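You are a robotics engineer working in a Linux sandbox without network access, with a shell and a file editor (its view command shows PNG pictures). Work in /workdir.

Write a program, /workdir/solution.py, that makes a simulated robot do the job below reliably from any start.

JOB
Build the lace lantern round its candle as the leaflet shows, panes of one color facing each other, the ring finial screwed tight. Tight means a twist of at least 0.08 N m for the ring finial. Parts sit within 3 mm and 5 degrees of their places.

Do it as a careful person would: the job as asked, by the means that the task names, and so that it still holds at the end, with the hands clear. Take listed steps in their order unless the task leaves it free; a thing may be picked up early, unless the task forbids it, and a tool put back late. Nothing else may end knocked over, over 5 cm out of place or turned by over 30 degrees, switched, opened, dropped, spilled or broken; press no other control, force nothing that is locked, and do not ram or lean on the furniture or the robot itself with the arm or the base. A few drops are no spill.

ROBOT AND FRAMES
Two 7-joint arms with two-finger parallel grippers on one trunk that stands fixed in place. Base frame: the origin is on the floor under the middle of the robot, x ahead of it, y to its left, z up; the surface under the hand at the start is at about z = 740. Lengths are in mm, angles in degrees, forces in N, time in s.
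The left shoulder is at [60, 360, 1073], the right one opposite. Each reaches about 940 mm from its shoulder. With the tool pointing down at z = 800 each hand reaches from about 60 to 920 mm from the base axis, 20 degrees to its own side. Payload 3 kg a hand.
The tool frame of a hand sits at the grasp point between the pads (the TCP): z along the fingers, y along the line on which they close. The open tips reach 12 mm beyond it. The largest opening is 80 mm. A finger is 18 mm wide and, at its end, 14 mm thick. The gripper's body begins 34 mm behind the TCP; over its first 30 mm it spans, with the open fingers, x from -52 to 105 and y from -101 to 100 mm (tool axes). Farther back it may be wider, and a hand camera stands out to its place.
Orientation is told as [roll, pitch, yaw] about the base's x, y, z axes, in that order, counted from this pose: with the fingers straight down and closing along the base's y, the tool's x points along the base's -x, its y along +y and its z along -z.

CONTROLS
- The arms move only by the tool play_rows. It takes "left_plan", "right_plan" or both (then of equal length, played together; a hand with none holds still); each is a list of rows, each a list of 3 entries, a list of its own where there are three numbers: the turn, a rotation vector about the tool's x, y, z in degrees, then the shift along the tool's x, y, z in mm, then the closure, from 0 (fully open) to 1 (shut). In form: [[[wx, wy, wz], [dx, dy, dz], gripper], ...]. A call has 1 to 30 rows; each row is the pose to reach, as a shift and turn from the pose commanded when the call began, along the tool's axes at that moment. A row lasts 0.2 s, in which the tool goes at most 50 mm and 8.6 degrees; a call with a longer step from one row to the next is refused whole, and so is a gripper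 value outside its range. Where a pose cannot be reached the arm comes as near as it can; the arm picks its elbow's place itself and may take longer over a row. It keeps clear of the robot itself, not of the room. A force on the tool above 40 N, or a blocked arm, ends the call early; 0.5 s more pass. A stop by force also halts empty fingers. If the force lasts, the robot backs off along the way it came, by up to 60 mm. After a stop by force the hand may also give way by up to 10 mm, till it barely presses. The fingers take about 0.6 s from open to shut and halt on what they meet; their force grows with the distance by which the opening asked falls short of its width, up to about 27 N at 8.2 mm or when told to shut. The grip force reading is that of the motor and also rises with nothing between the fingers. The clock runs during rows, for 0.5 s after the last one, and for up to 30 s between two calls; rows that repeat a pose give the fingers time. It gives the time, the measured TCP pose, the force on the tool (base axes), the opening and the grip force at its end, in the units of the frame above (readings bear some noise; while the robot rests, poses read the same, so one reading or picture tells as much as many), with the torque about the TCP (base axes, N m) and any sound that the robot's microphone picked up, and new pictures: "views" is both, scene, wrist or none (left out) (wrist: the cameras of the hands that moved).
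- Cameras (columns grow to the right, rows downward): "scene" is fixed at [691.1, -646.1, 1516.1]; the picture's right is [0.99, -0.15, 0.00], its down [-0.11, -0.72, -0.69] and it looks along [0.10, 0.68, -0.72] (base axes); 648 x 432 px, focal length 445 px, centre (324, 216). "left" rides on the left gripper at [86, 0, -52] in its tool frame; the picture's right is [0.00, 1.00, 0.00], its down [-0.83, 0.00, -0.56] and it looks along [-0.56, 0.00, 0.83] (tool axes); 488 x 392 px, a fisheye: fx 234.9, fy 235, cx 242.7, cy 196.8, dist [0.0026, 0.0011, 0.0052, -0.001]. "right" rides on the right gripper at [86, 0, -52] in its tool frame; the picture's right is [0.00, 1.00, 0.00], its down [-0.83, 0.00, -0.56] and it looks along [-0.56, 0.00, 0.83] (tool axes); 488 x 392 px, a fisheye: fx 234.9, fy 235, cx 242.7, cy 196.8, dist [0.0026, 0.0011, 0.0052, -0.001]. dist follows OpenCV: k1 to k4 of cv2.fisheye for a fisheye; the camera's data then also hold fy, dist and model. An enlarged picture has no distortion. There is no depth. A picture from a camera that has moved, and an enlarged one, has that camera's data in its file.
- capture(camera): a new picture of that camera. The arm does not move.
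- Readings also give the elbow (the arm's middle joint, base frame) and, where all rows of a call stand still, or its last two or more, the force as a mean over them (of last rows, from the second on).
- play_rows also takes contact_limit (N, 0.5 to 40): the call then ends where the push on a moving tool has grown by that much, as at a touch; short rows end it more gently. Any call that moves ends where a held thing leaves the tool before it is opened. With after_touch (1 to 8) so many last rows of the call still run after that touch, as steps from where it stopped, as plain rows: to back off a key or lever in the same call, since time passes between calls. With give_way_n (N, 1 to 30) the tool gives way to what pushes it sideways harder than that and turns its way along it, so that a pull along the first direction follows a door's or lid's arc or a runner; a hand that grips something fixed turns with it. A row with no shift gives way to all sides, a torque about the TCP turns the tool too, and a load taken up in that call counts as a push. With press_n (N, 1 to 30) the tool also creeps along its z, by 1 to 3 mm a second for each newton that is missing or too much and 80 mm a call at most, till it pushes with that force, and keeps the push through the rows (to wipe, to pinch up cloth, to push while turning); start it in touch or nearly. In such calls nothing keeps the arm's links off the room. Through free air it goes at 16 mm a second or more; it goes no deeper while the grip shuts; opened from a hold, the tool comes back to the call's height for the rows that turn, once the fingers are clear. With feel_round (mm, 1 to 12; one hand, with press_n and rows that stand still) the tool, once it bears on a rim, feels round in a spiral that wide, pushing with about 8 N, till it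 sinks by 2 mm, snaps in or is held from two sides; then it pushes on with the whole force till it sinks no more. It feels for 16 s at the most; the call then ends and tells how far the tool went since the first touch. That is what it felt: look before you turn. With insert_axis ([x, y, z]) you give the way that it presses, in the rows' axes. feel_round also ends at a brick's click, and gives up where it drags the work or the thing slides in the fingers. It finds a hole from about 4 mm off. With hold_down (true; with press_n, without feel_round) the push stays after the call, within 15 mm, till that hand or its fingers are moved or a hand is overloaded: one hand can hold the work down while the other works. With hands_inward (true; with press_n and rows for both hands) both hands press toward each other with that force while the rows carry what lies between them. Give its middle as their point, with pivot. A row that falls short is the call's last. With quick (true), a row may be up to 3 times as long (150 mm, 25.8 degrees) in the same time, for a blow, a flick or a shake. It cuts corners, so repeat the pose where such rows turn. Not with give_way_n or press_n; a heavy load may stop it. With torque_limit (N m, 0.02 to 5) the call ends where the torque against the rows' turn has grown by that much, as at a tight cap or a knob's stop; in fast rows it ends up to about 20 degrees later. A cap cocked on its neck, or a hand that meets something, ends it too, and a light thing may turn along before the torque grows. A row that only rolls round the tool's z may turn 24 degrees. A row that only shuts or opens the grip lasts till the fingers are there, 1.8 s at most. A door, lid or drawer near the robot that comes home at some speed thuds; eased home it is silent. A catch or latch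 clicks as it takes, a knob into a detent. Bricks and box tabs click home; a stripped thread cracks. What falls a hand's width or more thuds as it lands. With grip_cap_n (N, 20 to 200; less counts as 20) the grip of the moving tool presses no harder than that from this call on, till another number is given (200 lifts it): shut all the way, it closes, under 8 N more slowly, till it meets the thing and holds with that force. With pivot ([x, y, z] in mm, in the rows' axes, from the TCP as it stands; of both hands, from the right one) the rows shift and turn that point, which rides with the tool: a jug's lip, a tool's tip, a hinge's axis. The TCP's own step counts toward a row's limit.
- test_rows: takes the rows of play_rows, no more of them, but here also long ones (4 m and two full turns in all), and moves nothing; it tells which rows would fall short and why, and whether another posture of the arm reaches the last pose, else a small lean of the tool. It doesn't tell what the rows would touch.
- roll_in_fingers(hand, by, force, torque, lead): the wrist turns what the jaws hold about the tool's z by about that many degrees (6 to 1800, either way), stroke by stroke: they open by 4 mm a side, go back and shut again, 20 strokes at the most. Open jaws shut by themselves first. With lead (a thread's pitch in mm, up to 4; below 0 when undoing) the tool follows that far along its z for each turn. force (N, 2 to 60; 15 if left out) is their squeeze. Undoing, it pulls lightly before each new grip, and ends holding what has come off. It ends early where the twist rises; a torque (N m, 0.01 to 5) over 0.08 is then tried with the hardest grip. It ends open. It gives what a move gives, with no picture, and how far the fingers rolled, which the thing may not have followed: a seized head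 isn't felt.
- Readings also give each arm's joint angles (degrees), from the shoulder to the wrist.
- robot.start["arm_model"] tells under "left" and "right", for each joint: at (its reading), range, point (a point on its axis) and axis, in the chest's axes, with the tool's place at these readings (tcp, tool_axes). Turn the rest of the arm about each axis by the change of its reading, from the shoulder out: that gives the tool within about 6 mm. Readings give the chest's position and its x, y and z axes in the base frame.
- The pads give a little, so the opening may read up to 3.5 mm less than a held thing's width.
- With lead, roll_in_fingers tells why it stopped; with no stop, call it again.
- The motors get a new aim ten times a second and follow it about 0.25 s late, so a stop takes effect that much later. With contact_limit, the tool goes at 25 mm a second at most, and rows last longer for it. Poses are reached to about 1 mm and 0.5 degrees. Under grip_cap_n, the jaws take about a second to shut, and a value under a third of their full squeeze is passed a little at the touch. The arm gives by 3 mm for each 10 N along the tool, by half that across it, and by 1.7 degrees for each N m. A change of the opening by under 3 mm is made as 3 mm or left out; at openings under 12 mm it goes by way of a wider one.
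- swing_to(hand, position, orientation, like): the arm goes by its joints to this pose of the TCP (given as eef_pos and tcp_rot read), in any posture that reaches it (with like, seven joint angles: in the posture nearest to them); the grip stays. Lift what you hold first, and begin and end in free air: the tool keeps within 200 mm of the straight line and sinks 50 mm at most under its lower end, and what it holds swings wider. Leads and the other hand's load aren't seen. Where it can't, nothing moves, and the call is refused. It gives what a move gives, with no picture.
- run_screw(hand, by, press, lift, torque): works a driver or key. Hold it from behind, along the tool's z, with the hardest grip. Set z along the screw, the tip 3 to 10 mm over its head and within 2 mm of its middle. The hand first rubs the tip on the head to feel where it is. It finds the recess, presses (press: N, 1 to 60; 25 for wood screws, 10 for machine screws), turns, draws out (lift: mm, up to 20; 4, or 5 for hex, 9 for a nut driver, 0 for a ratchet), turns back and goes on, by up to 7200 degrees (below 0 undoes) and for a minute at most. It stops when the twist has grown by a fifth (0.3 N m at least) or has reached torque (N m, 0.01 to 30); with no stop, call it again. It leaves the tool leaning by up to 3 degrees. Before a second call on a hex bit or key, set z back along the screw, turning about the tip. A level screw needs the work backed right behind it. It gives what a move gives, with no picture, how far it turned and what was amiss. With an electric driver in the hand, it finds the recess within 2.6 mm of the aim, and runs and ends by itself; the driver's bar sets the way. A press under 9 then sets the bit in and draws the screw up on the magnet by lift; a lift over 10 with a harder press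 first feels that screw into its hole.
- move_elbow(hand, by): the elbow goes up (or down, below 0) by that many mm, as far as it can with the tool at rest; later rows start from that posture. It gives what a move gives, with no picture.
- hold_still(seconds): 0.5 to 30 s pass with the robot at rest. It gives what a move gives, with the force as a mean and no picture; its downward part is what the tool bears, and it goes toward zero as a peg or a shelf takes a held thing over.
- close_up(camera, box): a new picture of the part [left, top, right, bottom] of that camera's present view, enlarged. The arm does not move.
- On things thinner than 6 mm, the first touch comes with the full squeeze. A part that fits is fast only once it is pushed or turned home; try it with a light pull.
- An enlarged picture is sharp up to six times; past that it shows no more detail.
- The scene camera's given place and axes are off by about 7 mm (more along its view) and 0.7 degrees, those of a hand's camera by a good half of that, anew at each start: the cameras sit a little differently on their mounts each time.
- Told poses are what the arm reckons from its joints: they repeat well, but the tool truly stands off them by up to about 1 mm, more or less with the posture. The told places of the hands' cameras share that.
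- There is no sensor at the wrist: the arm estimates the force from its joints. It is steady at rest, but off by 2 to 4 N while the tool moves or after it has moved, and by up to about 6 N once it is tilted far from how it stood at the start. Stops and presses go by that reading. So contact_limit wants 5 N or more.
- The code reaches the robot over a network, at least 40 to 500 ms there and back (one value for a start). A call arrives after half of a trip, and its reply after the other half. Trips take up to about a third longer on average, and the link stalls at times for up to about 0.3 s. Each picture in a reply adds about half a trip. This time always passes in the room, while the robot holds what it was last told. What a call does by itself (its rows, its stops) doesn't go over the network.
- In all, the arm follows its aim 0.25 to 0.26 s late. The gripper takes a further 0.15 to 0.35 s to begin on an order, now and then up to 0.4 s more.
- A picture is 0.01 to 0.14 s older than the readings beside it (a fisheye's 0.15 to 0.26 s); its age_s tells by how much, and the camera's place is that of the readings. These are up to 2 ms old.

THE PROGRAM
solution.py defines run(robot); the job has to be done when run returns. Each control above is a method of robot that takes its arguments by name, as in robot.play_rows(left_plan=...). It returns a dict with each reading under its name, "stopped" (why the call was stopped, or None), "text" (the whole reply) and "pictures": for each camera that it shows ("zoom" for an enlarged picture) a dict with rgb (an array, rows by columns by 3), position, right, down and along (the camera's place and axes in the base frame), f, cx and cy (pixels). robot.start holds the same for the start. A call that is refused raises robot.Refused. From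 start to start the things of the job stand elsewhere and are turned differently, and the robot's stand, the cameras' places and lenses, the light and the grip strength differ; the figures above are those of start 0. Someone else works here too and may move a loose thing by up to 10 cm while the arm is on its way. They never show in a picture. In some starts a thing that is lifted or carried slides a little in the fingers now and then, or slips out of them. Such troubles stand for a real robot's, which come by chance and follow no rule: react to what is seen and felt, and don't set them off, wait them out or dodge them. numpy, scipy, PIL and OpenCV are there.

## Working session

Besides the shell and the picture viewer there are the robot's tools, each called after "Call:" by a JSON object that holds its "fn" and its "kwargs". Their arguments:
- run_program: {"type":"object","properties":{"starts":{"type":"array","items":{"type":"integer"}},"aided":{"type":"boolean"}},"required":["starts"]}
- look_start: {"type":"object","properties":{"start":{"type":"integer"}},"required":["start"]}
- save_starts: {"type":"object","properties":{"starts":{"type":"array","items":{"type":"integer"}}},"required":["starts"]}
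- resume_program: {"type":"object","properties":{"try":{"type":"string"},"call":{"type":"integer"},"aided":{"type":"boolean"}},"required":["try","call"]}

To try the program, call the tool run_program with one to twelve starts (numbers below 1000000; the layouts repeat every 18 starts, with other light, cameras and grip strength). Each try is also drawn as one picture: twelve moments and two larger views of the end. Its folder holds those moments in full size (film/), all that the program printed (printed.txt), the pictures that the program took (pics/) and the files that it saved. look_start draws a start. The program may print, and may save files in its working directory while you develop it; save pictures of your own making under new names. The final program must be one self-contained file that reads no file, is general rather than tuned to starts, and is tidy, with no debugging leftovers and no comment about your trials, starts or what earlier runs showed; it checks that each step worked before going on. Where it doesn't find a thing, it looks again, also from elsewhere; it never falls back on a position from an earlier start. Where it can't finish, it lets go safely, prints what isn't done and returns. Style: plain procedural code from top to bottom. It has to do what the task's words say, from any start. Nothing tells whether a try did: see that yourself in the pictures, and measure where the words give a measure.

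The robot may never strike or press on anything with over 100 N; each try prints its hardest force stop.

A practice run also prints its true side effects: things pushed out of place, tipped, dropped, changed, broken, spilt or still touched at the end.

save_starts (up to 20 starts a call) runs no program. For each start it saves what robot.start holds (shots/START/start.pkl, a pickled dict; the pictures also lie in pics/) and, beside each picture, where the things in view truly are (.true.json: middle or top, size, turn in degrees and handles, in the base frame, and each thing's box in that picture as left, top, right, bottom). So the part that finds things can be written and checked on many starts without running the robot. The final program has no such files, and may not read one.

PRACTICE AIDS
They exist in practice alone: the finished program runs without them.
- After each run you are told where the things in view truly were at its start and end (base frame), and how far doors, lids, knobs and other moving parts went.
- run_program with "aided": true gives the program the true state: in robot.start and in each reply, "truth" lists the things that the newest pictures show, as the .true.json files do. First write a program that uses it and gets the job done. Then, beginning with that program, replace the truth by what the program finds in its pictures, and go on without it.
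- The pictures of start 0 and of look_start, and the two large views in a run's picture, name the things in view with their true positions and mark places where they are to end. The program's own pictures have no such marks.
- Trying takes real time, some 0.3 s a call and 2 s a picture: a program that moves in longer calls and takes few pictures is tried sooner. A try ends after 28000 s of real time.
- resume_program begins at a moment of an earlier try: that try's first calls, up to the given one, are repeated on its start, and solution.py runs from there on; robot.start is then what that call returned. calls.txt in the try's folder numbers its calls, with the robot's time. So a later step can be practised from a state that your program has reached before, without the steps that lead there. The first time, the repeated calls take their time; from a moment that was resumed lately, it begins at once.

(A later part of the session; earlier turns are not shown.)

View /workdir/pics/m.png

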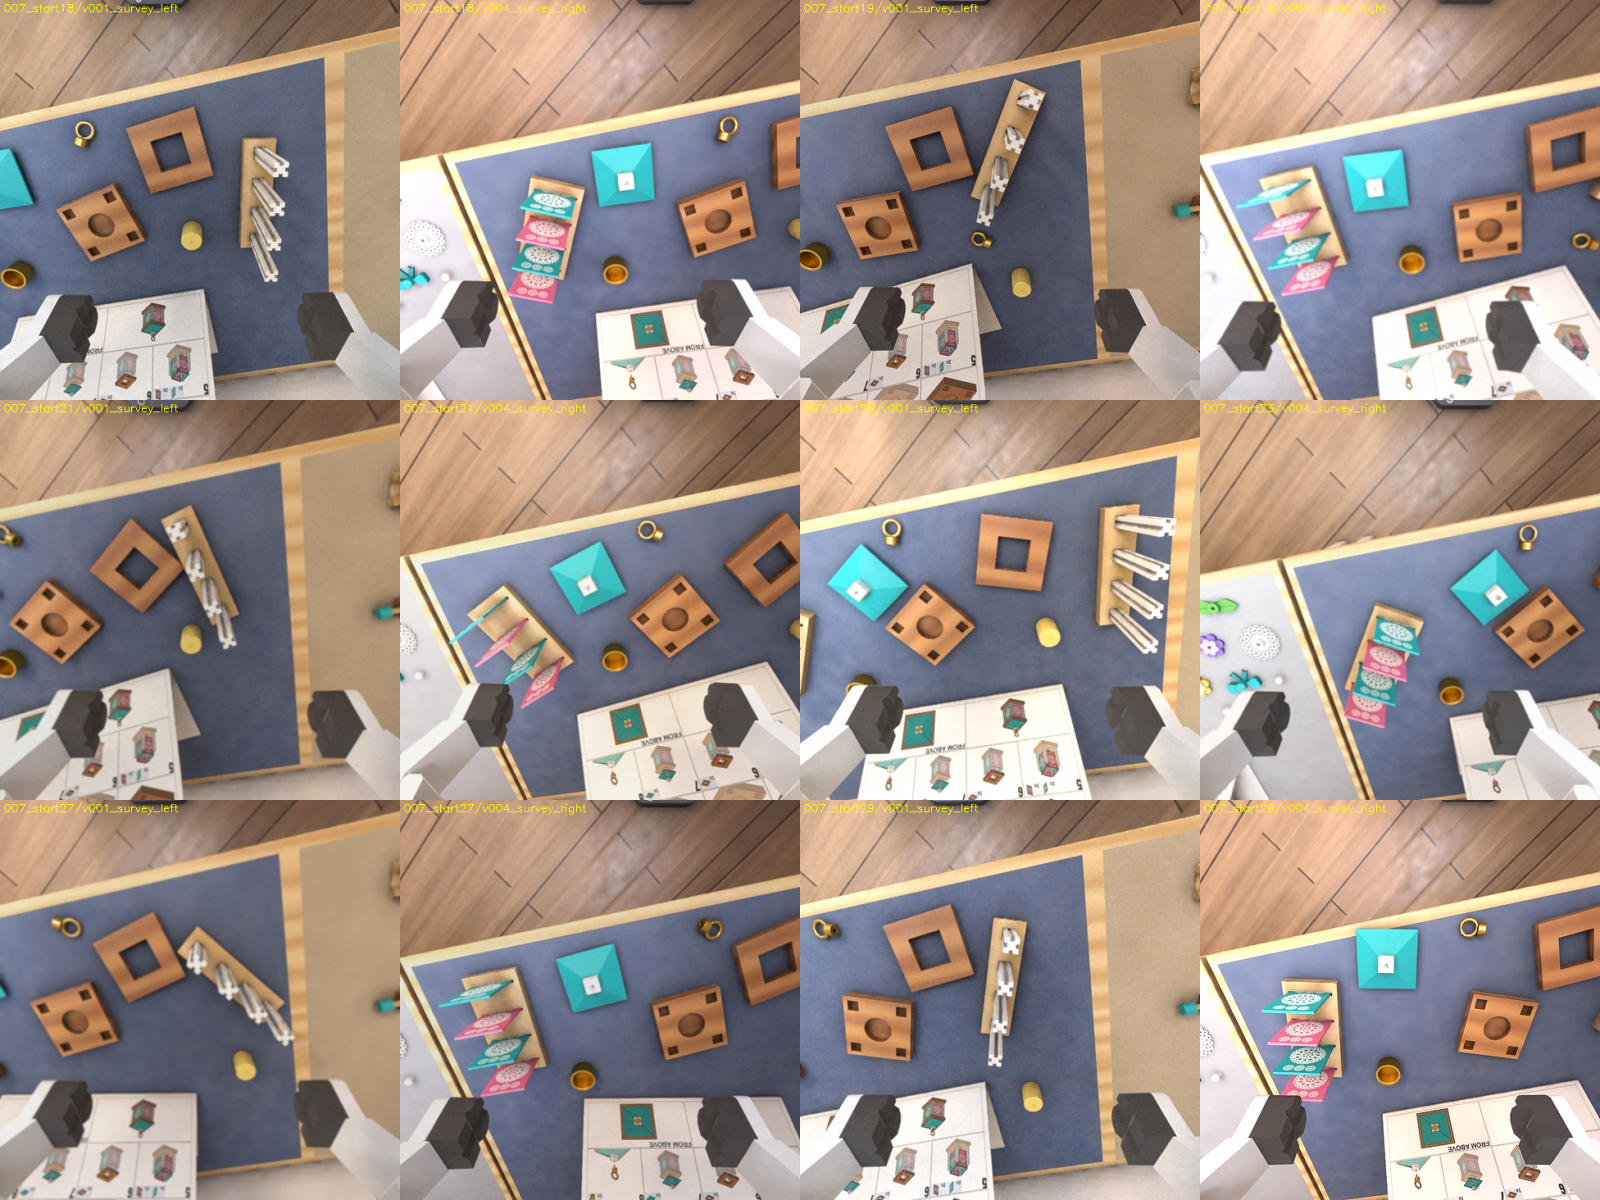

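```bash
cd /workdir; ls; ls src dev runs; cat src/a_base.py; cat src/c_motion.py; cat dev/dbg.py
```

```text
dev
dump.py
pics
runs
shots
solution.py
src
start0
dev:
base0.py
dbg.py
m1.py
m2.py
m3.py
meas.py
mont.py

runs:
002_start0
003_start0
004_start0
005_start0
006_start0
006_start13
007_start18
007_start19
007_start20
007_start21
007_start22
007_start23
007_start24
007_start25
007_start26
007_start27
007_start28
007_start29

src:
a_base.py
c_motion.py
"""Builds the lace lantern: plinth, socket, candle, posts, panes, crown frame, roof, ring finial.

Lengths are in mm, angles in degrees; a pose is a 4 x 4 matrix in the base frame.
"""
import itertools

import cv2
import numpy as np
from numpy.linalg import inv, norm
from scipy.ndimage import gaussian_filter1d
from scipy.spatial import ConvexHull
from scipy.spatial.transform import Rotation

HANDS = ("left", "right")
OTHER = {"left": "right", "right": "left"}
SIDE = {"left": 1, "right": -1}
UP = np.array([0.0, 0.0, 1.0])


class Trouble(Exception):
    """A step did not work out; the text says what was seen or felt."""


# ---------------------------------------------------------------- poses

def pose_of(shift=(0, 0, 0), turn=(0, 0, 0)):
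    pose = np.eye(4)
    pose[:3, :3] = cv2.Rodrigues(np.radians(np.asarray(turn, float)))[0]
    pose[:3, 3] = shift
    return pose


def move(x=0.0, y=0.0, z=0.0):
    return pose_of((x, y, z))


def spin(x=0.0, y=0.0, z=0.0):
    return pose_of(turn=(x, y, z))


def carry(pose, points):
    return np.asarray(points, float) @ pose[:3, :3].T + pose[:3, 3]


def turn_of(pose):
    return Rotation.from_matrix(pose[:3, :3]).as_rotvec(degrees=True)


def yaw_of(pose):
    return np.degrees(np.arctan2(pose[1, 0], pose[0, 0]))


def lean_of(pose):
    return np.degrees(np.arccos(np.clip(pose[2, 2], -1, 1)))


def gap(a, b):
    """Distance and angle between two poses."""
    return norm(a[:3, 3] - b[:3, 3]), norm(turn_of(inv(a) @ b))


def unit(v):
    return v / np.maximum(norm(v, axis=-1, keepdims=True), 1e-9)


DOWN = spin(y=180)
MOUNT = move(86.3, 0, -52) @ spin(y=-34.23) @ spin(z=90)


# ---------------------------------------------------------------- the arms

LINK = {}                              # the robot and its latest readings
AT = {}                                # where each tool is
OPENING = {}                           # the opening last asked of each gripper
BIAS = {}                              # what a pose reading lacks to agree with the camera's place


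def call(control, **arguments):
    reply = getattr(LINK["robot"], control)(**arguments)
    LINK.update({k: v for k, v in reply.items() if k.startswith(HANDS)})
    return reply


def told(hand):
    pose = np.eye(4)
    pose[:3, :3] = Rotation.from_euler("xyz", LINK[hand + "_tcp_rot"], degrees=True).as_matrix()
    pose[:3, 3] = np.array(LINK[hand + "_eef_pos"]) + BIAS[hand]
    return pose @ DOWN


def width(hand):
    return LINK[hand + "_gripper_width"]


def shoulder(hand):
    return np.array([60.0, 360.0 * SIDE[hand], 1073.0])


def bearing(hand, point):
    return np.degrees(np.arctan2(point[1] - shoulder(hand)[1], point[0] - shoulder(hand)[0]))


def split(hand, tool):
    """A tool pose as place, lean (a level rotation vector) and yaw within the wrist's range."""
    axis = np.cross(-UP, tool[:3, 2])
    lean = unit(axis) * np.degrees(np.arctan2(norm(axis), -tool[2, 2]))
    middle = bearing(hand, tool[:3, 3]) - 45 * SIDE[hand]
    yaw = (yaw_of(pose_of(turn=-lean) @ tool @ DOWN) - middle + 180) % 360 - 180 + middle
    return np.r_[tool[:3, 3], lean, yaw]


def join(parts):
    return pose_of(parts[:3], parts[3:6]) @ spin(z=parts[6]) @ DOWN


def way(hand, start, goal, speed=220.0):
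    """Poses, one a row, that lead smoothly from start to goal."""
    a, b = split(hand, start), split(hand, goal)
    rows = max(norm((b - a)[:3]) / (speed * 0.2), (norm((b - a)[3:6]) + abs(b[6] - a[6])) / 8.0)
    if rows < 0.02:
        return [goal]
    ramp = int(min(3, np.ceil(2 * rows)))
    pace = np.convolve(np.ones(int(np.ceil(rows))), np.ones(ramp))
    return [join(a + (b - a) * s) for s in np.cumsum(pace) / pace.sum()]


def play(paths, **options):
    """Plays a list of poses for each hand named; gives the reason for an early end, or None."""
    count = max(len(path) for path in paths.values())
    paths = {hand: path + path[-1:] * (count - len(path)) for hand, path in paths.items()}
    done = 0
    while done < count:
        end = min(count, done + 30)
        while any(gap(AT[hand], pose)[1] > 170 for hand in paths for pose in paths[hand][done:end]):
            end -= 1
        plans = {}
        for hand, path in paths.items():
            steps = [inv(AT[hand]) @ pose for pose in path[done:end]]
            plans[hand + "_plan"] = [[turn_of(s).tolist(), s[:3, 3].tolist(), 1 - OPENING[hand] / 80] for s in steps]
        stopped = call("play_rows", **plans, **options)["stopped"]
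        for hand, path in paths.items():
            distance, angle = gap(told(hand), path[end - 1])
            if not stopped and (distance > 4 or angle > 2):
                stopped = "the %s hand fell short" % hand
            AT[hand] = told(hand) if stopped else path[end - 1]
        if stopped:
            return stopped
        done = end
    return None


def go(hand, *goals, speed=220.0):
    """Moves through free air by way of the given poses."""
    path = []
    for goal in goals:
        path += way(hand, path[-1] if path else AT[hand], goal, speed)
    stopped = play({hand: path})
    if stopped:
        raise Trouble("the %s hand was stopped on its way: %s" % (hand, stopped))


def jaws(hand, opening):
    OPENING[hand] = float(np.clip(opening, 0, 80))
    play({hand: [AT[hand]]})
    return width(hand)


# ---------------------------------------------------------------- pictures

LENS = {}                              # each hand camera's fisheye data
EYE = {}                               # each hand camera's true pose on its tool


def camera_pose(picture):
    u, _, vt = np.linalg.svd(np.c_[picture["right"], picture["down"], picture["along"]])
    pose = move(*picture["position"])
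    pose[:3, :3] = u @ vt
    return pose


def photo(hand, points, margin=4.0):
    """An enlarged picture from a hand's camera that takes in the given points."""
    lens = LENS[hand]
    seen = carry(inv(AT[hand] @ EYE[hand]), points)
    angle = np.minimum(np.arctan2(norm(seen[:, :2], axis=1), seen[:, 2]), 0.85)
    pixels = unit(seen[:, :2]) * angle[:, None] * lens["f"] + [lens["cx"], lens["cy"]]
    size = np.array(lens["rgb"].shape[1::-1], float)
    middle = (pixels.min(0) + pixels.max(0)) / 2
    half = np.maximum(np.ptp(pixels, axis=0) / 2 + margin, 32)
    box = np.r_[np.clip(middle - half, 0, size - 40), np.clip(middle + half, 40, size)]
    picture = call("close_up", camera=hand, box=box.tolist())["pictures"]["zoom"]
    AT[hand] = camera_pose(picture) @ inv(MOUNT)
    return {"image": picture["rgb"].astype(np.float32), "f": picture["f"], "hand": hand, "tool": AT[hand],
            "centre": np.array([picture["cx"], picture["cy"]]) - 0.5, "width": width(hand)}


def wake(robot):
    LINK.clear()
    LINK.update(robot.start, robot=robot)
    for hand in HANDS:
        LENS[hand] = robot.start["pictures"][hand]
        AT[hand] = camera_pose(LENS[hand]) @ inv(MOUNT)
        BIAS[hand] = AT[hand][:3, 3] - robot.start[hand + "_eef_pos"]
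        EYE[hand] = MOUNT
        OPENING[hand] = 80.0


# ---- development hooks
import pickle as _pk, time as _tm
np.set_printoptions(precision=2,suppress=True,linewidth=200)
_N=[0]; _T0=_tm.time()
_photo=photo
def photo(hand,points,margin=4.0,tag=None):
    import sys
    before=AT[hand]
    v=_photo(hand,points,margin); _N[0]+=1; v['n']=_N[0]
    tag=tag or sys._getframe(1).f_code.co_name
    d=inv(before)@AT[hand]
    _pk.dump(dict(v,image=v['image'].astype('uint8'),eye=EYE[hand],truth=LINK.get('truth'),cmd=before,
      state={k:globals()[k] for k in ('WORLD','HELD','TABLE','WHITE','SEATED') if k in globals()}),open(f'v{_N[0]:03d}_{tag}.pkl','wb'))
    if globals().get('VERBOSE'): print('   photo',_N[0],tag,'f',v['f'],'track',d[:3,3],turn_of(d))
    return v
_call=call
def call(control,**a):
    r=_call(control,**a); LINK['calls']=LINK.get('calls',0)+1
    if r.get('truth'): LINK['truth']=r['truth']
    if 't' in r: LINK['t']=r['t']
    LINK['text']=r['text']
    return r
def true(name):
    return [t for t in LINK['truth'] if name in t['name']]
def true_pose(name,i=0):
    t=true(name)[i]; return move(t['centre'][0],t['centre'][1],t['foot_top_z'][0])@spin(z=t['yaw'])
```

```bash
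cd /workdir; cat dev/meas.py; cat dev/mont.py; cat solution.py | tail -40; ls runs/007_start18; cat shots/0/pics/000_scene.true.json | head -c 5000
```

```text
import numpy as np, cv2, pickle, glob, json
from scipy.spatial.transform import Rotation as Rot
from scipy.optimize import least_squares
from scipy.ndimage import gaussian_filter1d
np.set_printoptions(precision=2,suppress=True,linewidth=200)
def T(p=(0,0,0),rv=(0,0,0)):
    M=np.eye(4); M[:3,:3]=Rot.from_rotvec(rv,degrees=True).as_matrix(); M[:3,3]=p; return M
def ap(M,P): return np.asarray(P,float)@M[:3,:3].T+M[:3,3]
inv=np.linalg.inv
def load(f):
    if f.endswith('pkl'): p=pickle.load(open(f,'rb'))['pic']
    else:
        p=json.load(open(f[:-4]+'.json')); p['rgb']=cv2.imread(f)[:,:,::-1]
    M=np.eye(4); u,_,vt=np.linalg.svd(np.c_[p['right'],p['down'],p['along']]); M[:3,:3]=u@vt; M[:3,3]=p['position']
    return dict(img=p['rgb'].astype(np.float32),M=M,f=p['f'],c=np.array([p['cx'],p['cy']]))
OFF=[0.5]
def pj(v,P): return v['f']*P[:,:2]/P[:,2:]+v['c']-OFF[0]
def search(v,uv,n,reach):
    s=np.arange(-reach-3,reach+3.01,0.5); t=np.c_[-n[:,1],n[:,0]]
    prof=0
    for k in (-2,-1,0,1,2):
        q=(uv[:,None]+s[None,:,None]*n[:,None]+k*t[:,None]).astype(np.float32)
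        prof=prof+cv2.remap(v['img'],q[...,0],q[...,1],cv2.INTER_CUBIC,borderMode=cv2.BORDER_REPLICATE)/5
    g=np.linalg.norm(gaussian_filter1d(prof,1.4,axis=1,order=1),axis=2)*2
    pk=np.zeros_like(g); pk[:,1:-1]=np.where((g[:,1:-1]>=g[:,:-2])&(g[:,1:-1]>g[:,2:]),g[:,1:-1],0)
    sc=pk*np.exp(-.5*(s/(reach*.6))**2)*(abs(s)<=reach)
    i=np.clip(sc.argmax(1),1,len(s)-2); r=np.arange(len(i))
    a,b,c=g[r,i-1],g[r,i],g[r,i+1]
    d=s[i]+.5*np.clip(.5*(a-c)/np.minimum(a-2*b+c,-1e-6),-1,1)
    return uv+d[:,None]*n, np.where(sc[r,i]>0,b,0)
def seg(a,b,n=12,m=.12):
    a,b=np.array(a,float),np.array(b,float); s=np.linspace(m,1-m,n)[:,None]
    return np.c_[a+(b-a)*s,np.tile((b-a)/np.linalg.norm(b-a),(n,1))]
def rect(c,w,h,z,n=12,sides=(0,1,2,3)):
    k=[(c[0]+sx*w/2,c[1]+sy*h/2,z) for sx,sy in ((1,-1),(1,1),(-1,1),(-1,-1))]
    return np.vstack([seg(k[i],k[(i+1)%4],n) for i in sides])
def circ(r,z,n=48,a0=0,a1=360):
    a=np.radians(np.linspace(a0,a1,n,endpoint=False)); return np.c_[r*np.cos(a),r*np.sin(a),z+0*a,-np.sin(a),np.cos(a),0*a]
def fit(views,pts,x0,sig,reaches=(12,8,5,3,2,2),out=None,ming=2.5):
    """pts(x,i) -> (n,6) points+tangents in camera i's frame"""
    x=np.array(x0,float); sig=np.array(sig,float)
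    for reach in reaches:
        C=[]
        for i,v in enumerate(views):
            P=pts(x,i); uv=pj(v,P[:,:3]); t=pj(v,P[:,:3]+.1*P[:,3:])-uv; t/=np.linalg.norm(t,axis=1)[:,None]
            n=np.c_[t[:,1],-t[:,0]]; q,g=search(v,uv,n,reach)
            H,W=v['img'].shape[:2]
            ok=(g>ming)&(uv>4).all(1)&(uv<[W-5,H-5]).all(1); C.append((q,n,ok))
        def res(x):
            return np.concatenate([((pj(v,pts(x,i)[:,:3])-C[i][0])*C[i][1]).sum(1)[C[i][2]] for i,v in enumerate(views)]+[(x-x0)/sig*.2])
        r=least_squares(res,x,loss='cauchy',f_scale=max(.3,reach/6),x_scale='jac'); x=r.x
    e=res(x)[:-len(x)]; print('n',len(e),'mad px',np.median(abs(e)).round(3))
    if out:
        ims=[]
        for i,v in enumerate(views):
            im=cv2.resize(v['img'][:,:,::-1].astype(np.uint8),None,fx=1.5,fy=1.5,interpolation=cv2.INTER_CUBIC)
            for u,ok in zip(pj(v,pts(x,i)[:,:3]),C[i][2]):
                cv2.circle(im,tuple((((u+.5)*1.5-.5)*16).astype(int)),16,(0,255,0) if ok else (0,0,255),-1,cv2.LINE_AA,4)
            ims.append(im)
        from mont import mont; mont(ims,min(len(ims),2),out)
    return x
def tr(M,P): return np.c_[ap(M,P[:,:3]),P[:,3:]@M[:3,:3].T]
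import sys,pickle,cv2,numpy as np
def mont(ims,cols,out,scale=1):
    h=max(i.shape[0] for i in ims); w=max(i.shape[1] for i in ims)
    rows=(len(ims)+cols-1)//cols
    M=np.zeros((rows*h,cols*w,3),np.uint8)
    for k,i in enumerate(ims): M[k//cols*h:k//cols*h+i.shape[0],k%cols*w:k%cols*w+i.shape[1]]=i
    if scale!=1: M=cv2.resize(M,None,fx=scale,fy=scale,interpolation=cv2.INTER_AREA)
    cv2.imwrite(out,M)
if __name__=='__main__':
    cols=int(sys.argv[1]); ims=[]
    for f in sys.argv[2:]:
        if f.endswith('pkl'):
            d=pickle.load(open(f,'rb')); im=(d['pic']['rgb'] if 'pic' in d else d['image'])[:,:,::-1].copy()
        else: im=cv2.imread(f)
        cv2.putText(im,'/'.join(f.split('/')[-2:])[:-4],(4,14),0,.45,(0,255,255),1); ims.append(im)
    mont(ims,cols,'/workdir/pics/m.png',min(1,1600/(cols*ims[0].shape[1])))

# ---- development hooks
import pickle as _pk, time as _tm
np.set_printoptions(precision=2,suppress=True,linewidth=200)
_N=[0]; _T0=_tm.time()
_photo=photo
def photo(hand,points,margin=4.0,tag=None):
    import sys
    before=AT[hand]
    v=_photo(hand,points,margin); _N[0]+=1; v['n']=_N[0]
    tag=tag or sys._getframe(1).f_code.co_name
    d=inv(before)@AT[hand]
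    _pk.dump(dict(v,image=v['image'].astype('uint8'),eye=EYE[hand],truth=LINK.get('truth'),cmd=before,
      state={k:globals()[k] for k in ('WORLD','HELD','TABLE','WHITE','SEATED') if k in globals()}),open(f'v{_N[0]:03d}_{tag}.pkl','wb'))
    if globals().get('VERBOSE'): print('   photo',_N[0],tag,'f',v['f'],'track',d[:3,3],turn_of(d))
    return v
_call=call
def call(control,**a):
    r=_call(control,**a); LINK['calls']=LINK.get('calls',0)+1
    if r.get('truth'): LINK['truth']=r['truth']
    if 't' in r: LINK['t']=r['t']
    LINK['text']=r['text']
    return r
def true(name):
    return [t for t in LINK['truth'] if name in t['name']]
def true_pose(name,i=0):
    t=true(name)[i]; return move(t['centre'][0],t['centre'][1],t['foot_top_z'][0])@spin(z=t['yaw'])
def run(robot):
    wake(robot)
    post={h:join([640,y,1120,0,12,0,0]) for h,y in (('left',150),('right',-250))}
    print(play({h:way(h,AT[h],post[h]) for h in HANDS}))
    for h in HANDS:
        y=post[h][1,3]
        photo(h,[[530,y-300,740],[530,y+300,740],[1000,y-300,740],[1000,y+300,740]],tag='survey_'+h)
        for s in (-1,1): photo(h,carry(AT[h],[[9,s*40,12],[-9,s*58,-8],[9,s*58,12],[-9,s*40,-8]]),18,tag='finger_'+h)
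    for h in HANDS: OPENING[h]=14
    play({h:[AT[h]] for h in HANDS})
    for h in HANDS:
        photo(h,carry(AT[h],[[9,-18,12],[-9,18,-8],[9,18,12],[-9,-18,-8]]),16,tag='finger_'+h)
    print([width(h) for h in HANDS])
calls.txt
film
film.png
pics
printed.txt
solution.py
v001_survey_left.pkl
v002_finger_left.pkl
v003_finger_left.pkl
v004_survey_right.pkl
v005_finger_right.pkl
v006_finger_right.pkl
v007_finger_left.pkl
v008_finger_right.pkl
{"time_s": 0.0, "things": [{"name": "lantern plinth", "centre": [769.0, -31.0, 750.0], "size": [118.0, 118.0, 20.0], "yaw": -68.0, "tilt": 0, "foot_top_z": [740.0, 760.0], "box": [276, 217, 349, 280]}, {"name": "candle socket", "centre": [878.0, -217.0, 755.0], "size": [48.0, 48.0, 30.0], "yaw": -27.0, "tilt": 0, "foot_top_z": [740.0, 770.0], "box": [368, 298, 395, 328]}, {"name": "votive candle", "centre": [789.0, 136.0, 764.0], "size": [37.0, 37.0, 48.0], "yaw": 160.0, "tilt": 0, "foot_top_z": [740.0, 788.0], "box": [303, 178, 318, 202]}, {"name": "grooved post", "centre": [796.0, 253.0, 814.0], "size": [18.0, 18.0, 136.0], "yaw": -89.0, "tilt": 0, "foot_top_z": [746.0, 882.0], "box": [302, 119, 311, 163]}, {"name": "grooved post", "centre": [744.0, 252.0, 814.0], "size": [18.0, 18.0, 136.0], "yaw": -89.0, "tilt": 0, "foot_top_z": [746.0, 882.0], "box": [281, 121, 291, 165]}, {"name": "grooved post", "centre": [692.0, 251.0, 814.0], "size": [18.0, 18.0, 136.0], "yaw": -89.0, "tilt": 0, "foot_top_z": [746.0, 882.0], "box": [259, 123, 271, 167]}, {"name": "grooved post", "centre": [640.0, 250.0, 814.0], "size": [18.0, 18.0, 136.0], "yaw": -89.0, "tilt": 0, "foot_top_z": [746.0, 882.0], "box": [237, 125, 251, 169]}, {"name": "pink lace pane", "centre": [765.0, -337.0, 799.0], "size": [73.0, 4.0, 109.0], "yaw": -104.0, "tilt": 3, "foot_top_z":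 [745.0, 854.0], "box": [330, 335, 337, 405]}, {"name": "teal lace pane", "centre": [715.0, -325.0, 799.0], "size": [73.0, 4.0, 109.0], "yaw": -104.0, "tilt": 3, "foot_top_z": [745.0, 854.0], "box": [296, 332, 308, 402]}, {"name": "teal lace pane", "centre": [816.0, -349.0, 799.0], "size": [73.0, 4.0, 109.0], "yaw": -104.0, "tilt": 3, "foot_top_z": [745.0, 854.0], "box": [363, 338, 369, 408]}, {"name": "pink lace pane", "centre": [866.0, -362.0, 799.0], "size": [73.0, 4.0, 109.0], "yaw": -104.0, "tilt": 3, "foot_top_z": [745.0, 854.0], "box": [394, 341, 403, 410]}, {"name": "crown frame", "centre": [639.0, 104.0, 749.0], "size": [114.0, 114.0, 18.0], "yaw": -74.0, "tilt": 0, "foot_top_z": [740.0, 758.0], "box": [222, 186, 281, 236]}, {"name": "lantern roof", "centre": [686.0, -206.0, 770.0], "size": [100.0, 100.0, 61.0], "yaw": -82.0, "tilt": 0, "foot_top_z": [740.0, 801.0], "box": [250, 295, 313, 353]}, {"name": "ring finial", "centre": [607.0, -38.0, 747.0], "size": [34.0, 20.0, 43.0], "yaw": -113.0, "tilt": 104, "foot_top_z": [732.0, 762.0], "box": [228, 253, 249, 266]}, {"name": "post stand", "centre": [718.0, 252.0, 751.0], "size": [200.0, 52.0, 22.0], "yaw": 1.0, "tilt": 0, "foot_top_z": [740.0, 762.0], "box": [238, 153, 317, 179]}, {"name": "pane stand", "centre": [793.0, -344.0, 750.0], "size": [196.0, 94.0, 20.0], "yaw": -14.0, "tilt": 0, "foot_top_z": [740.0, 760.0], "box": [289, 353, 409, 421]}]}
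```

View /workdir/start0/pics/000_scene.png

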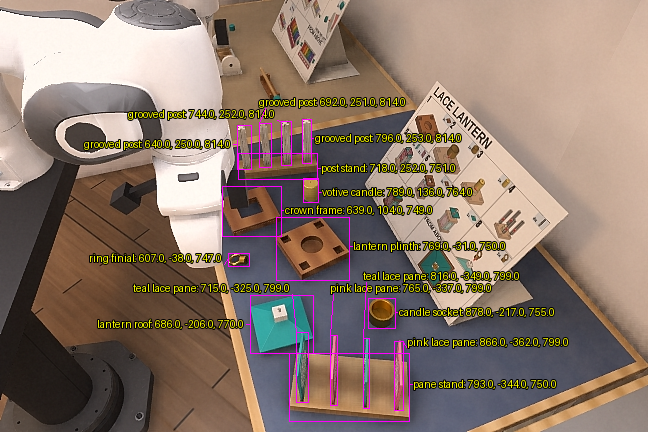

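```bash
cd /workdir; python3 dev/mont.py 3 runs/007_start18/v001* runs/007_start18/v004* runs/007_start19/v001* runs/007_start18/v002* runs/007_start18/v003* runs/007_start18/v007*; cat dev/m3.py; ls runs/003_start0 runs/004_start0
```

```text
from meas import *
from mont import mont
MOUNT=np.eye(4); MOUNT[:3,:3]=np.array([[0,1,0],[-.8268,0,-.5625],[-.5625,0,.8268]]).T; MOUNT[:3,3]=[86.3,0,-52]
u,_,vt=np.linalg.svd(MOUNT[:3,:3]); MOUNT[:3,:3]=u@vt
print(MOUNT)
def edges(g,w,s):
    ya0,ya1,yb0,yb1,zr,zb1,xa0,zt,xb0,xb1=g
    L=[seg([xa0,ya0,8],[8.75,ya1,zr],16,.06),seg([xb0,yb0,zr],[xb1,yb1,zb1],16,.12),seg([8.75,yb0+.1,zr],[8.75,ya1-.1,zr],4,.25),seg([xa0,2,zt],[xa0,6,zt],8)]
    L=np.vstack(L); L[:,1]+=w/2; L[:,[1,4]]*=s; return L
from scipy import ndimage
V=[];I=[]
for k,(d,o) in enumerate((('006_start0',0),('006_start0',6),('006_start13',0),('006_start13',6))):
    for j,(w,ss) in enumerate(((80,[-1]),(80,[1]),(40,[-1]),(40,[1]),(0,[-1,1]))):
        V.append(load(glob.glob(f'../runs/{d}/z{o+j+1:03d}*')[0])); I.append((k,w,ss))
mont([v['img'][:,:,::-1].astype('uint8') for v in V[4::5]],4,'../pics/m2.png')
g0=[8.9,8.9,7.6,7.5,-5,-5,8.75,10.,8.75,-8.75]
# coarse start by grid search on edge strength
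def score(k,d,g):
    t=0
    for i in range(5*k,5*k+5):
        v=V[i]; P=tr(inv(MOUNT@T(d)),np.vstack([edges(g,I[i][1] or -1.6,s)[:32] for s in I[i][2]])); uv=pj(v,P[:,:3])
        if 'dt' not in v:
            gr=cv2.GaussianBlur(v['img'].mean(2),(0,0),1); m=(gr<95).astype('uint8'); m=cv2.morphologyEx(m,cv2.MORPH_OPEN,np.ones((9,9)))
            b=cv2.dilate((gr>130).astype('uint8'),np.ones((7,7)))&cv2.dilate((gr<80).astype('uint8'),np.ones((7,7)))
            v['dt']=np.minimum(cv2.distanceTransform(1-b,cv2.DIST_L2,3),15)
        t+=ndimage.map_coordinates(v['dt'],uv[:,::-1].T,order=1,cval=15).mean()
    return t
D=[]
for k in range(4):
    best=min((score(k,(a,b,c),g0),(a,b,c)) for a in np.arange(-7,7.1,1) for b in np.arange(-7,7.1,1) for c in np.arange(-9,9.1,1.5))
    print(best); D+=list(best[1])+[0,0,0]
f=lambda x,i: tr(inv(MOUNT@T(x[10+6*I[i][0]:13+6*I[i][0]],x[13+6*I[i][0]:16+6*I[i][0]])),np.vstack([edges(x[:10],I[i][1] or x[34+I[i][0]],s) for s in I[i][2]]))
x=fit(V,f,g0+D+[-1.6]*4,[1,1,1,1,.01,1,.3,1,.01,.01]+[3,3,3,.4,.4,.4]*4+[1]*4,reaches=(16,12,8,5,3,2,2),out='../pics/m.png',ming=4)
print(x[:10]); print(x[10:34].reshape(4,6),x[34:])
im=cv2.imread('../pics/m.png'); cv2.imwrite('../pics/m.png',cv2.resize(np.hstack([im[:732*2],im[732*2:732*4]]),None,fx=.6,fy=.6,interpolation=cv2.INTER_AREA))
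runs/003_start0:
calls.txt
film
film.png
pics
printed.txt
solution.py
z001_plinth.pkl
z002_plinth.pkl
z003_plinth.pkl
z004_plinth.pkl
z005_roof.pkl
z006_stud.pkl
z007_finial.pkl
z008_finial.pkl
z009_socket.pkl
z010_panes.pkl
z011_panes.pkl

runs/004_start0:
calls.txt
film
film.png
pics
printed.txt
solution.py
z001_fingers.pkl
z002_fingers.pkl
z003_fingers.pkl
z004_frame.pkl
z005_posts.pkl
z006_posts.pkl
z007_posts.pkl
z008_posts.pkl
z009_candle.pkl
z010_framegrip.pkl
z011_framegrip.pkl
z012_frameunder.pkl
```

View /workdir/pics/m.png

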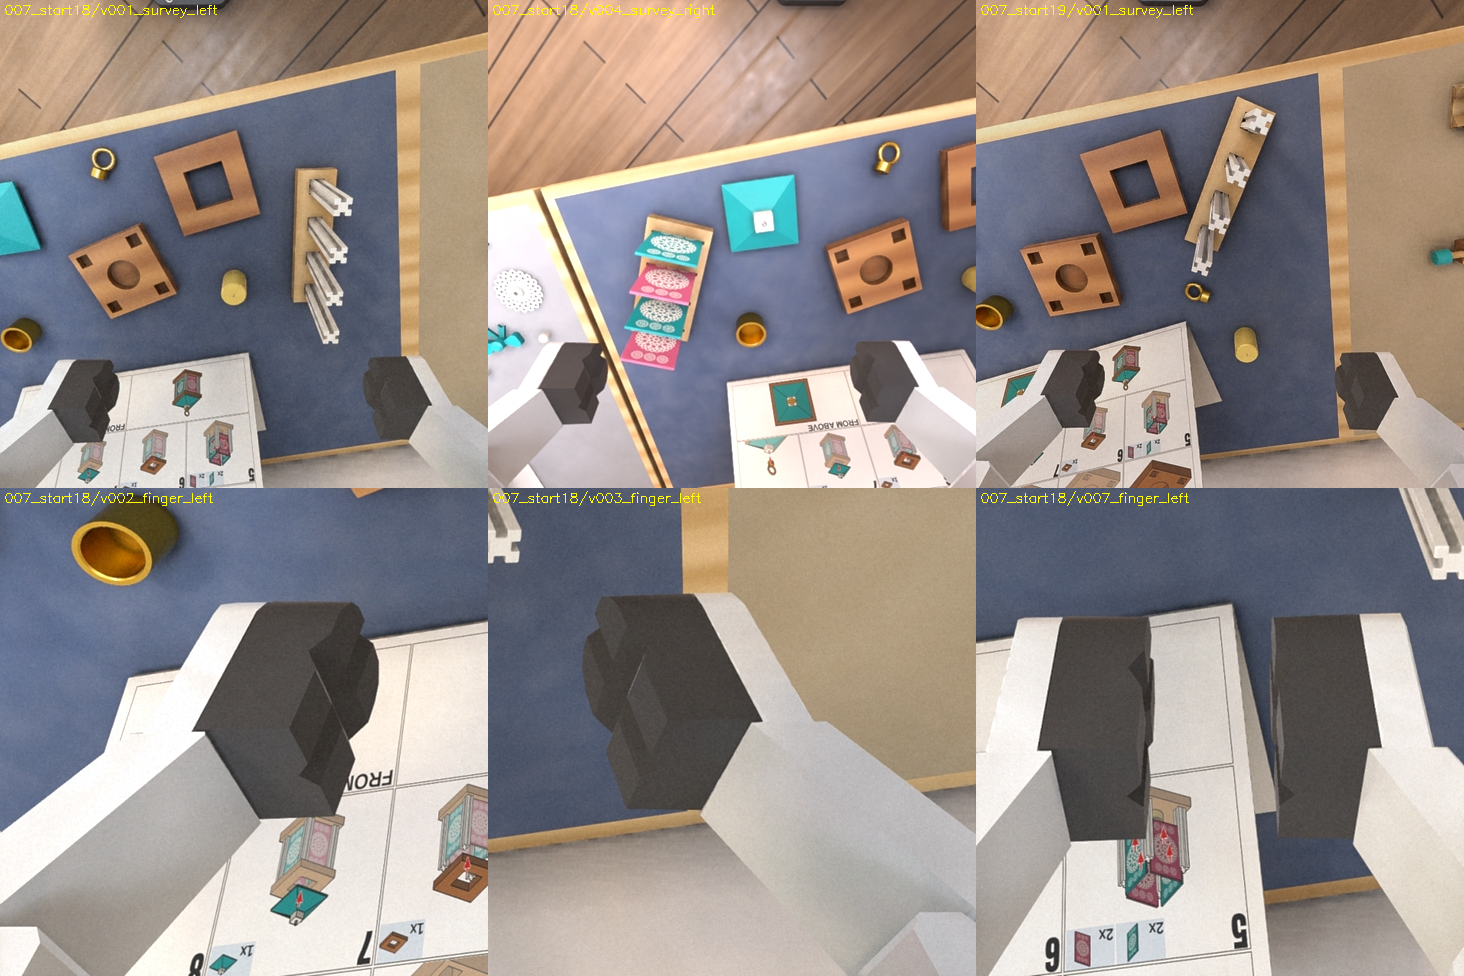

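```bash
cd /workdir; python3 dev/mont.py 3 runs/003_start0/z00[5-9]* runs/003_start0/z010* runs/003_start0/z011* runs/004_start0/z005* runs/004_start0/z009*; cat dev/m1.py; cat runs/003_start0/solution.py | tail -40
```

```text
from meas import *
V=[load(f) for f in sorted(glob.glob('../runs/003_start0/z00[1-4]*.pkl'))]
def model(s,pitch,hole,D):
    return np.vstack([rect((0,0),s,s,0,30),circ(D/2,0)]+[rect((a*pitch/2,b*pitch/2),hole,hole,0,8) for a in(1,-1) for b in (1,-1)])
for off in (0.5,0):
  OFF[0]=off
  for i,v in enumerate(V):
    f=lambda x,k: tr(inv(v['M'])@T([769,-31,760],[0,0,-68])@T(x[:3],x[3:6]),model(118,*x[6:]))
    x=fit([v],f,[0,0,0,0,0,0,84,19,49],[9,9,9,1,1,1,2,2,2],reaches=(20,14,9,5,3,2,2)); print(x)
  f=lambda x,k: tr(inv(V[k]['M']@T(x[7:10],x[10:13]))@T([769,-31,760],[0,0,-68])@T(x[:3],[0,0,x[3]]),model(118,*x[4:7]))
  x=fit(V,f,[0,0,0,0,84,19,49,0,0,0,0,0,0],[9,9,9,1,2,2,2,5,5,5,1,1,1],reaches=(20,14,9,5,3,2,2),out='../pics/m.png'); print(x)
    return pic
def look(robot,h,P,dist,yaw,pitch=0,**kw):
    R=rpy(0,pitch,yaw)
    p=np.array(P,float)-R@(np.array([86.3,0,-52])+dist*np.array([-.5625,0,.8268]))
    r=move(robot,h,p,R,**kw)
    print('look',h,p,yaw,pitch,'->',S[h+'_eef_pos'],S[h+'_tcp_rot'],r['stopped'],S[h+'_joint angles'],S['t'],S[h+'_contact_force'])
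    return r
def begin(robot):
    note(robot.start); S['left_g']=0; S['right_g']=0
def run(robot):
    begin(robot); t0=time.time()
    print(robot.start['truth'][:3] if isinstance(robot.start['truth'],list) else robot.start['truth'])
    print(os.getcwd(),os.listdir('.'))
    h='right'
    P=[769,-31,760]
    for yaw,pitch in ((20,0),(-25,0),(65,0),(20,25)):
        r=look(robot,h,P,260,yaw,pitch); zoom(robot,h,P,95,'plinth')
    print(r['text'])
    P=[686,-206,775]
    look(robot,h,P,230,0,0); zoom(robot,h,P,80,'roof'); zoom(robot,h,[686,-206,795],25,'stud')
    P=[607,-38,750]
    look(robot,h,P,200,20,0); zoom(robot,h,P,35,'finial')
    look(robot,h,P,200,20,30); zoom(robot,h,P,35,'finial')
    P=[878,-217,760]
    look(robot,h,P,260,10,0); zoom(robot,h,P,45,'socket')
    P=[740,-331,830]
    look(robot,h,P,240,-14,0); zoom(robot,h,P,90,'panes')
    look(robot,h,P,240,-80,0); zoom(robot,h,P,90,'panes')
    zoom(robot,h,pose(h)[0],70,'fingers')
    move(robot,h,[600,-300,1000],rpy(0,0,0),g=1,hold=5)
    zoom(robot,h,pose(h)[0],30,'fingers')
    h='left'
    P=[639,104,755]
    look(robot,h,P,280,-30,0); zoom(robot,h,P,95,'frame')
    P=[666,250,882]
    look(robot,h,P,180,0,0); zoom(robot,h,P,45,'posts')
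    look(robot,h,P,180,0,30); zoom(robot,h,P,45,'posts')
    P=[789,136,770]
    look(robot,h,P,260,-20,0); zoom(robot,h,P,45,'candle')
    print(time.time()-t0)
```

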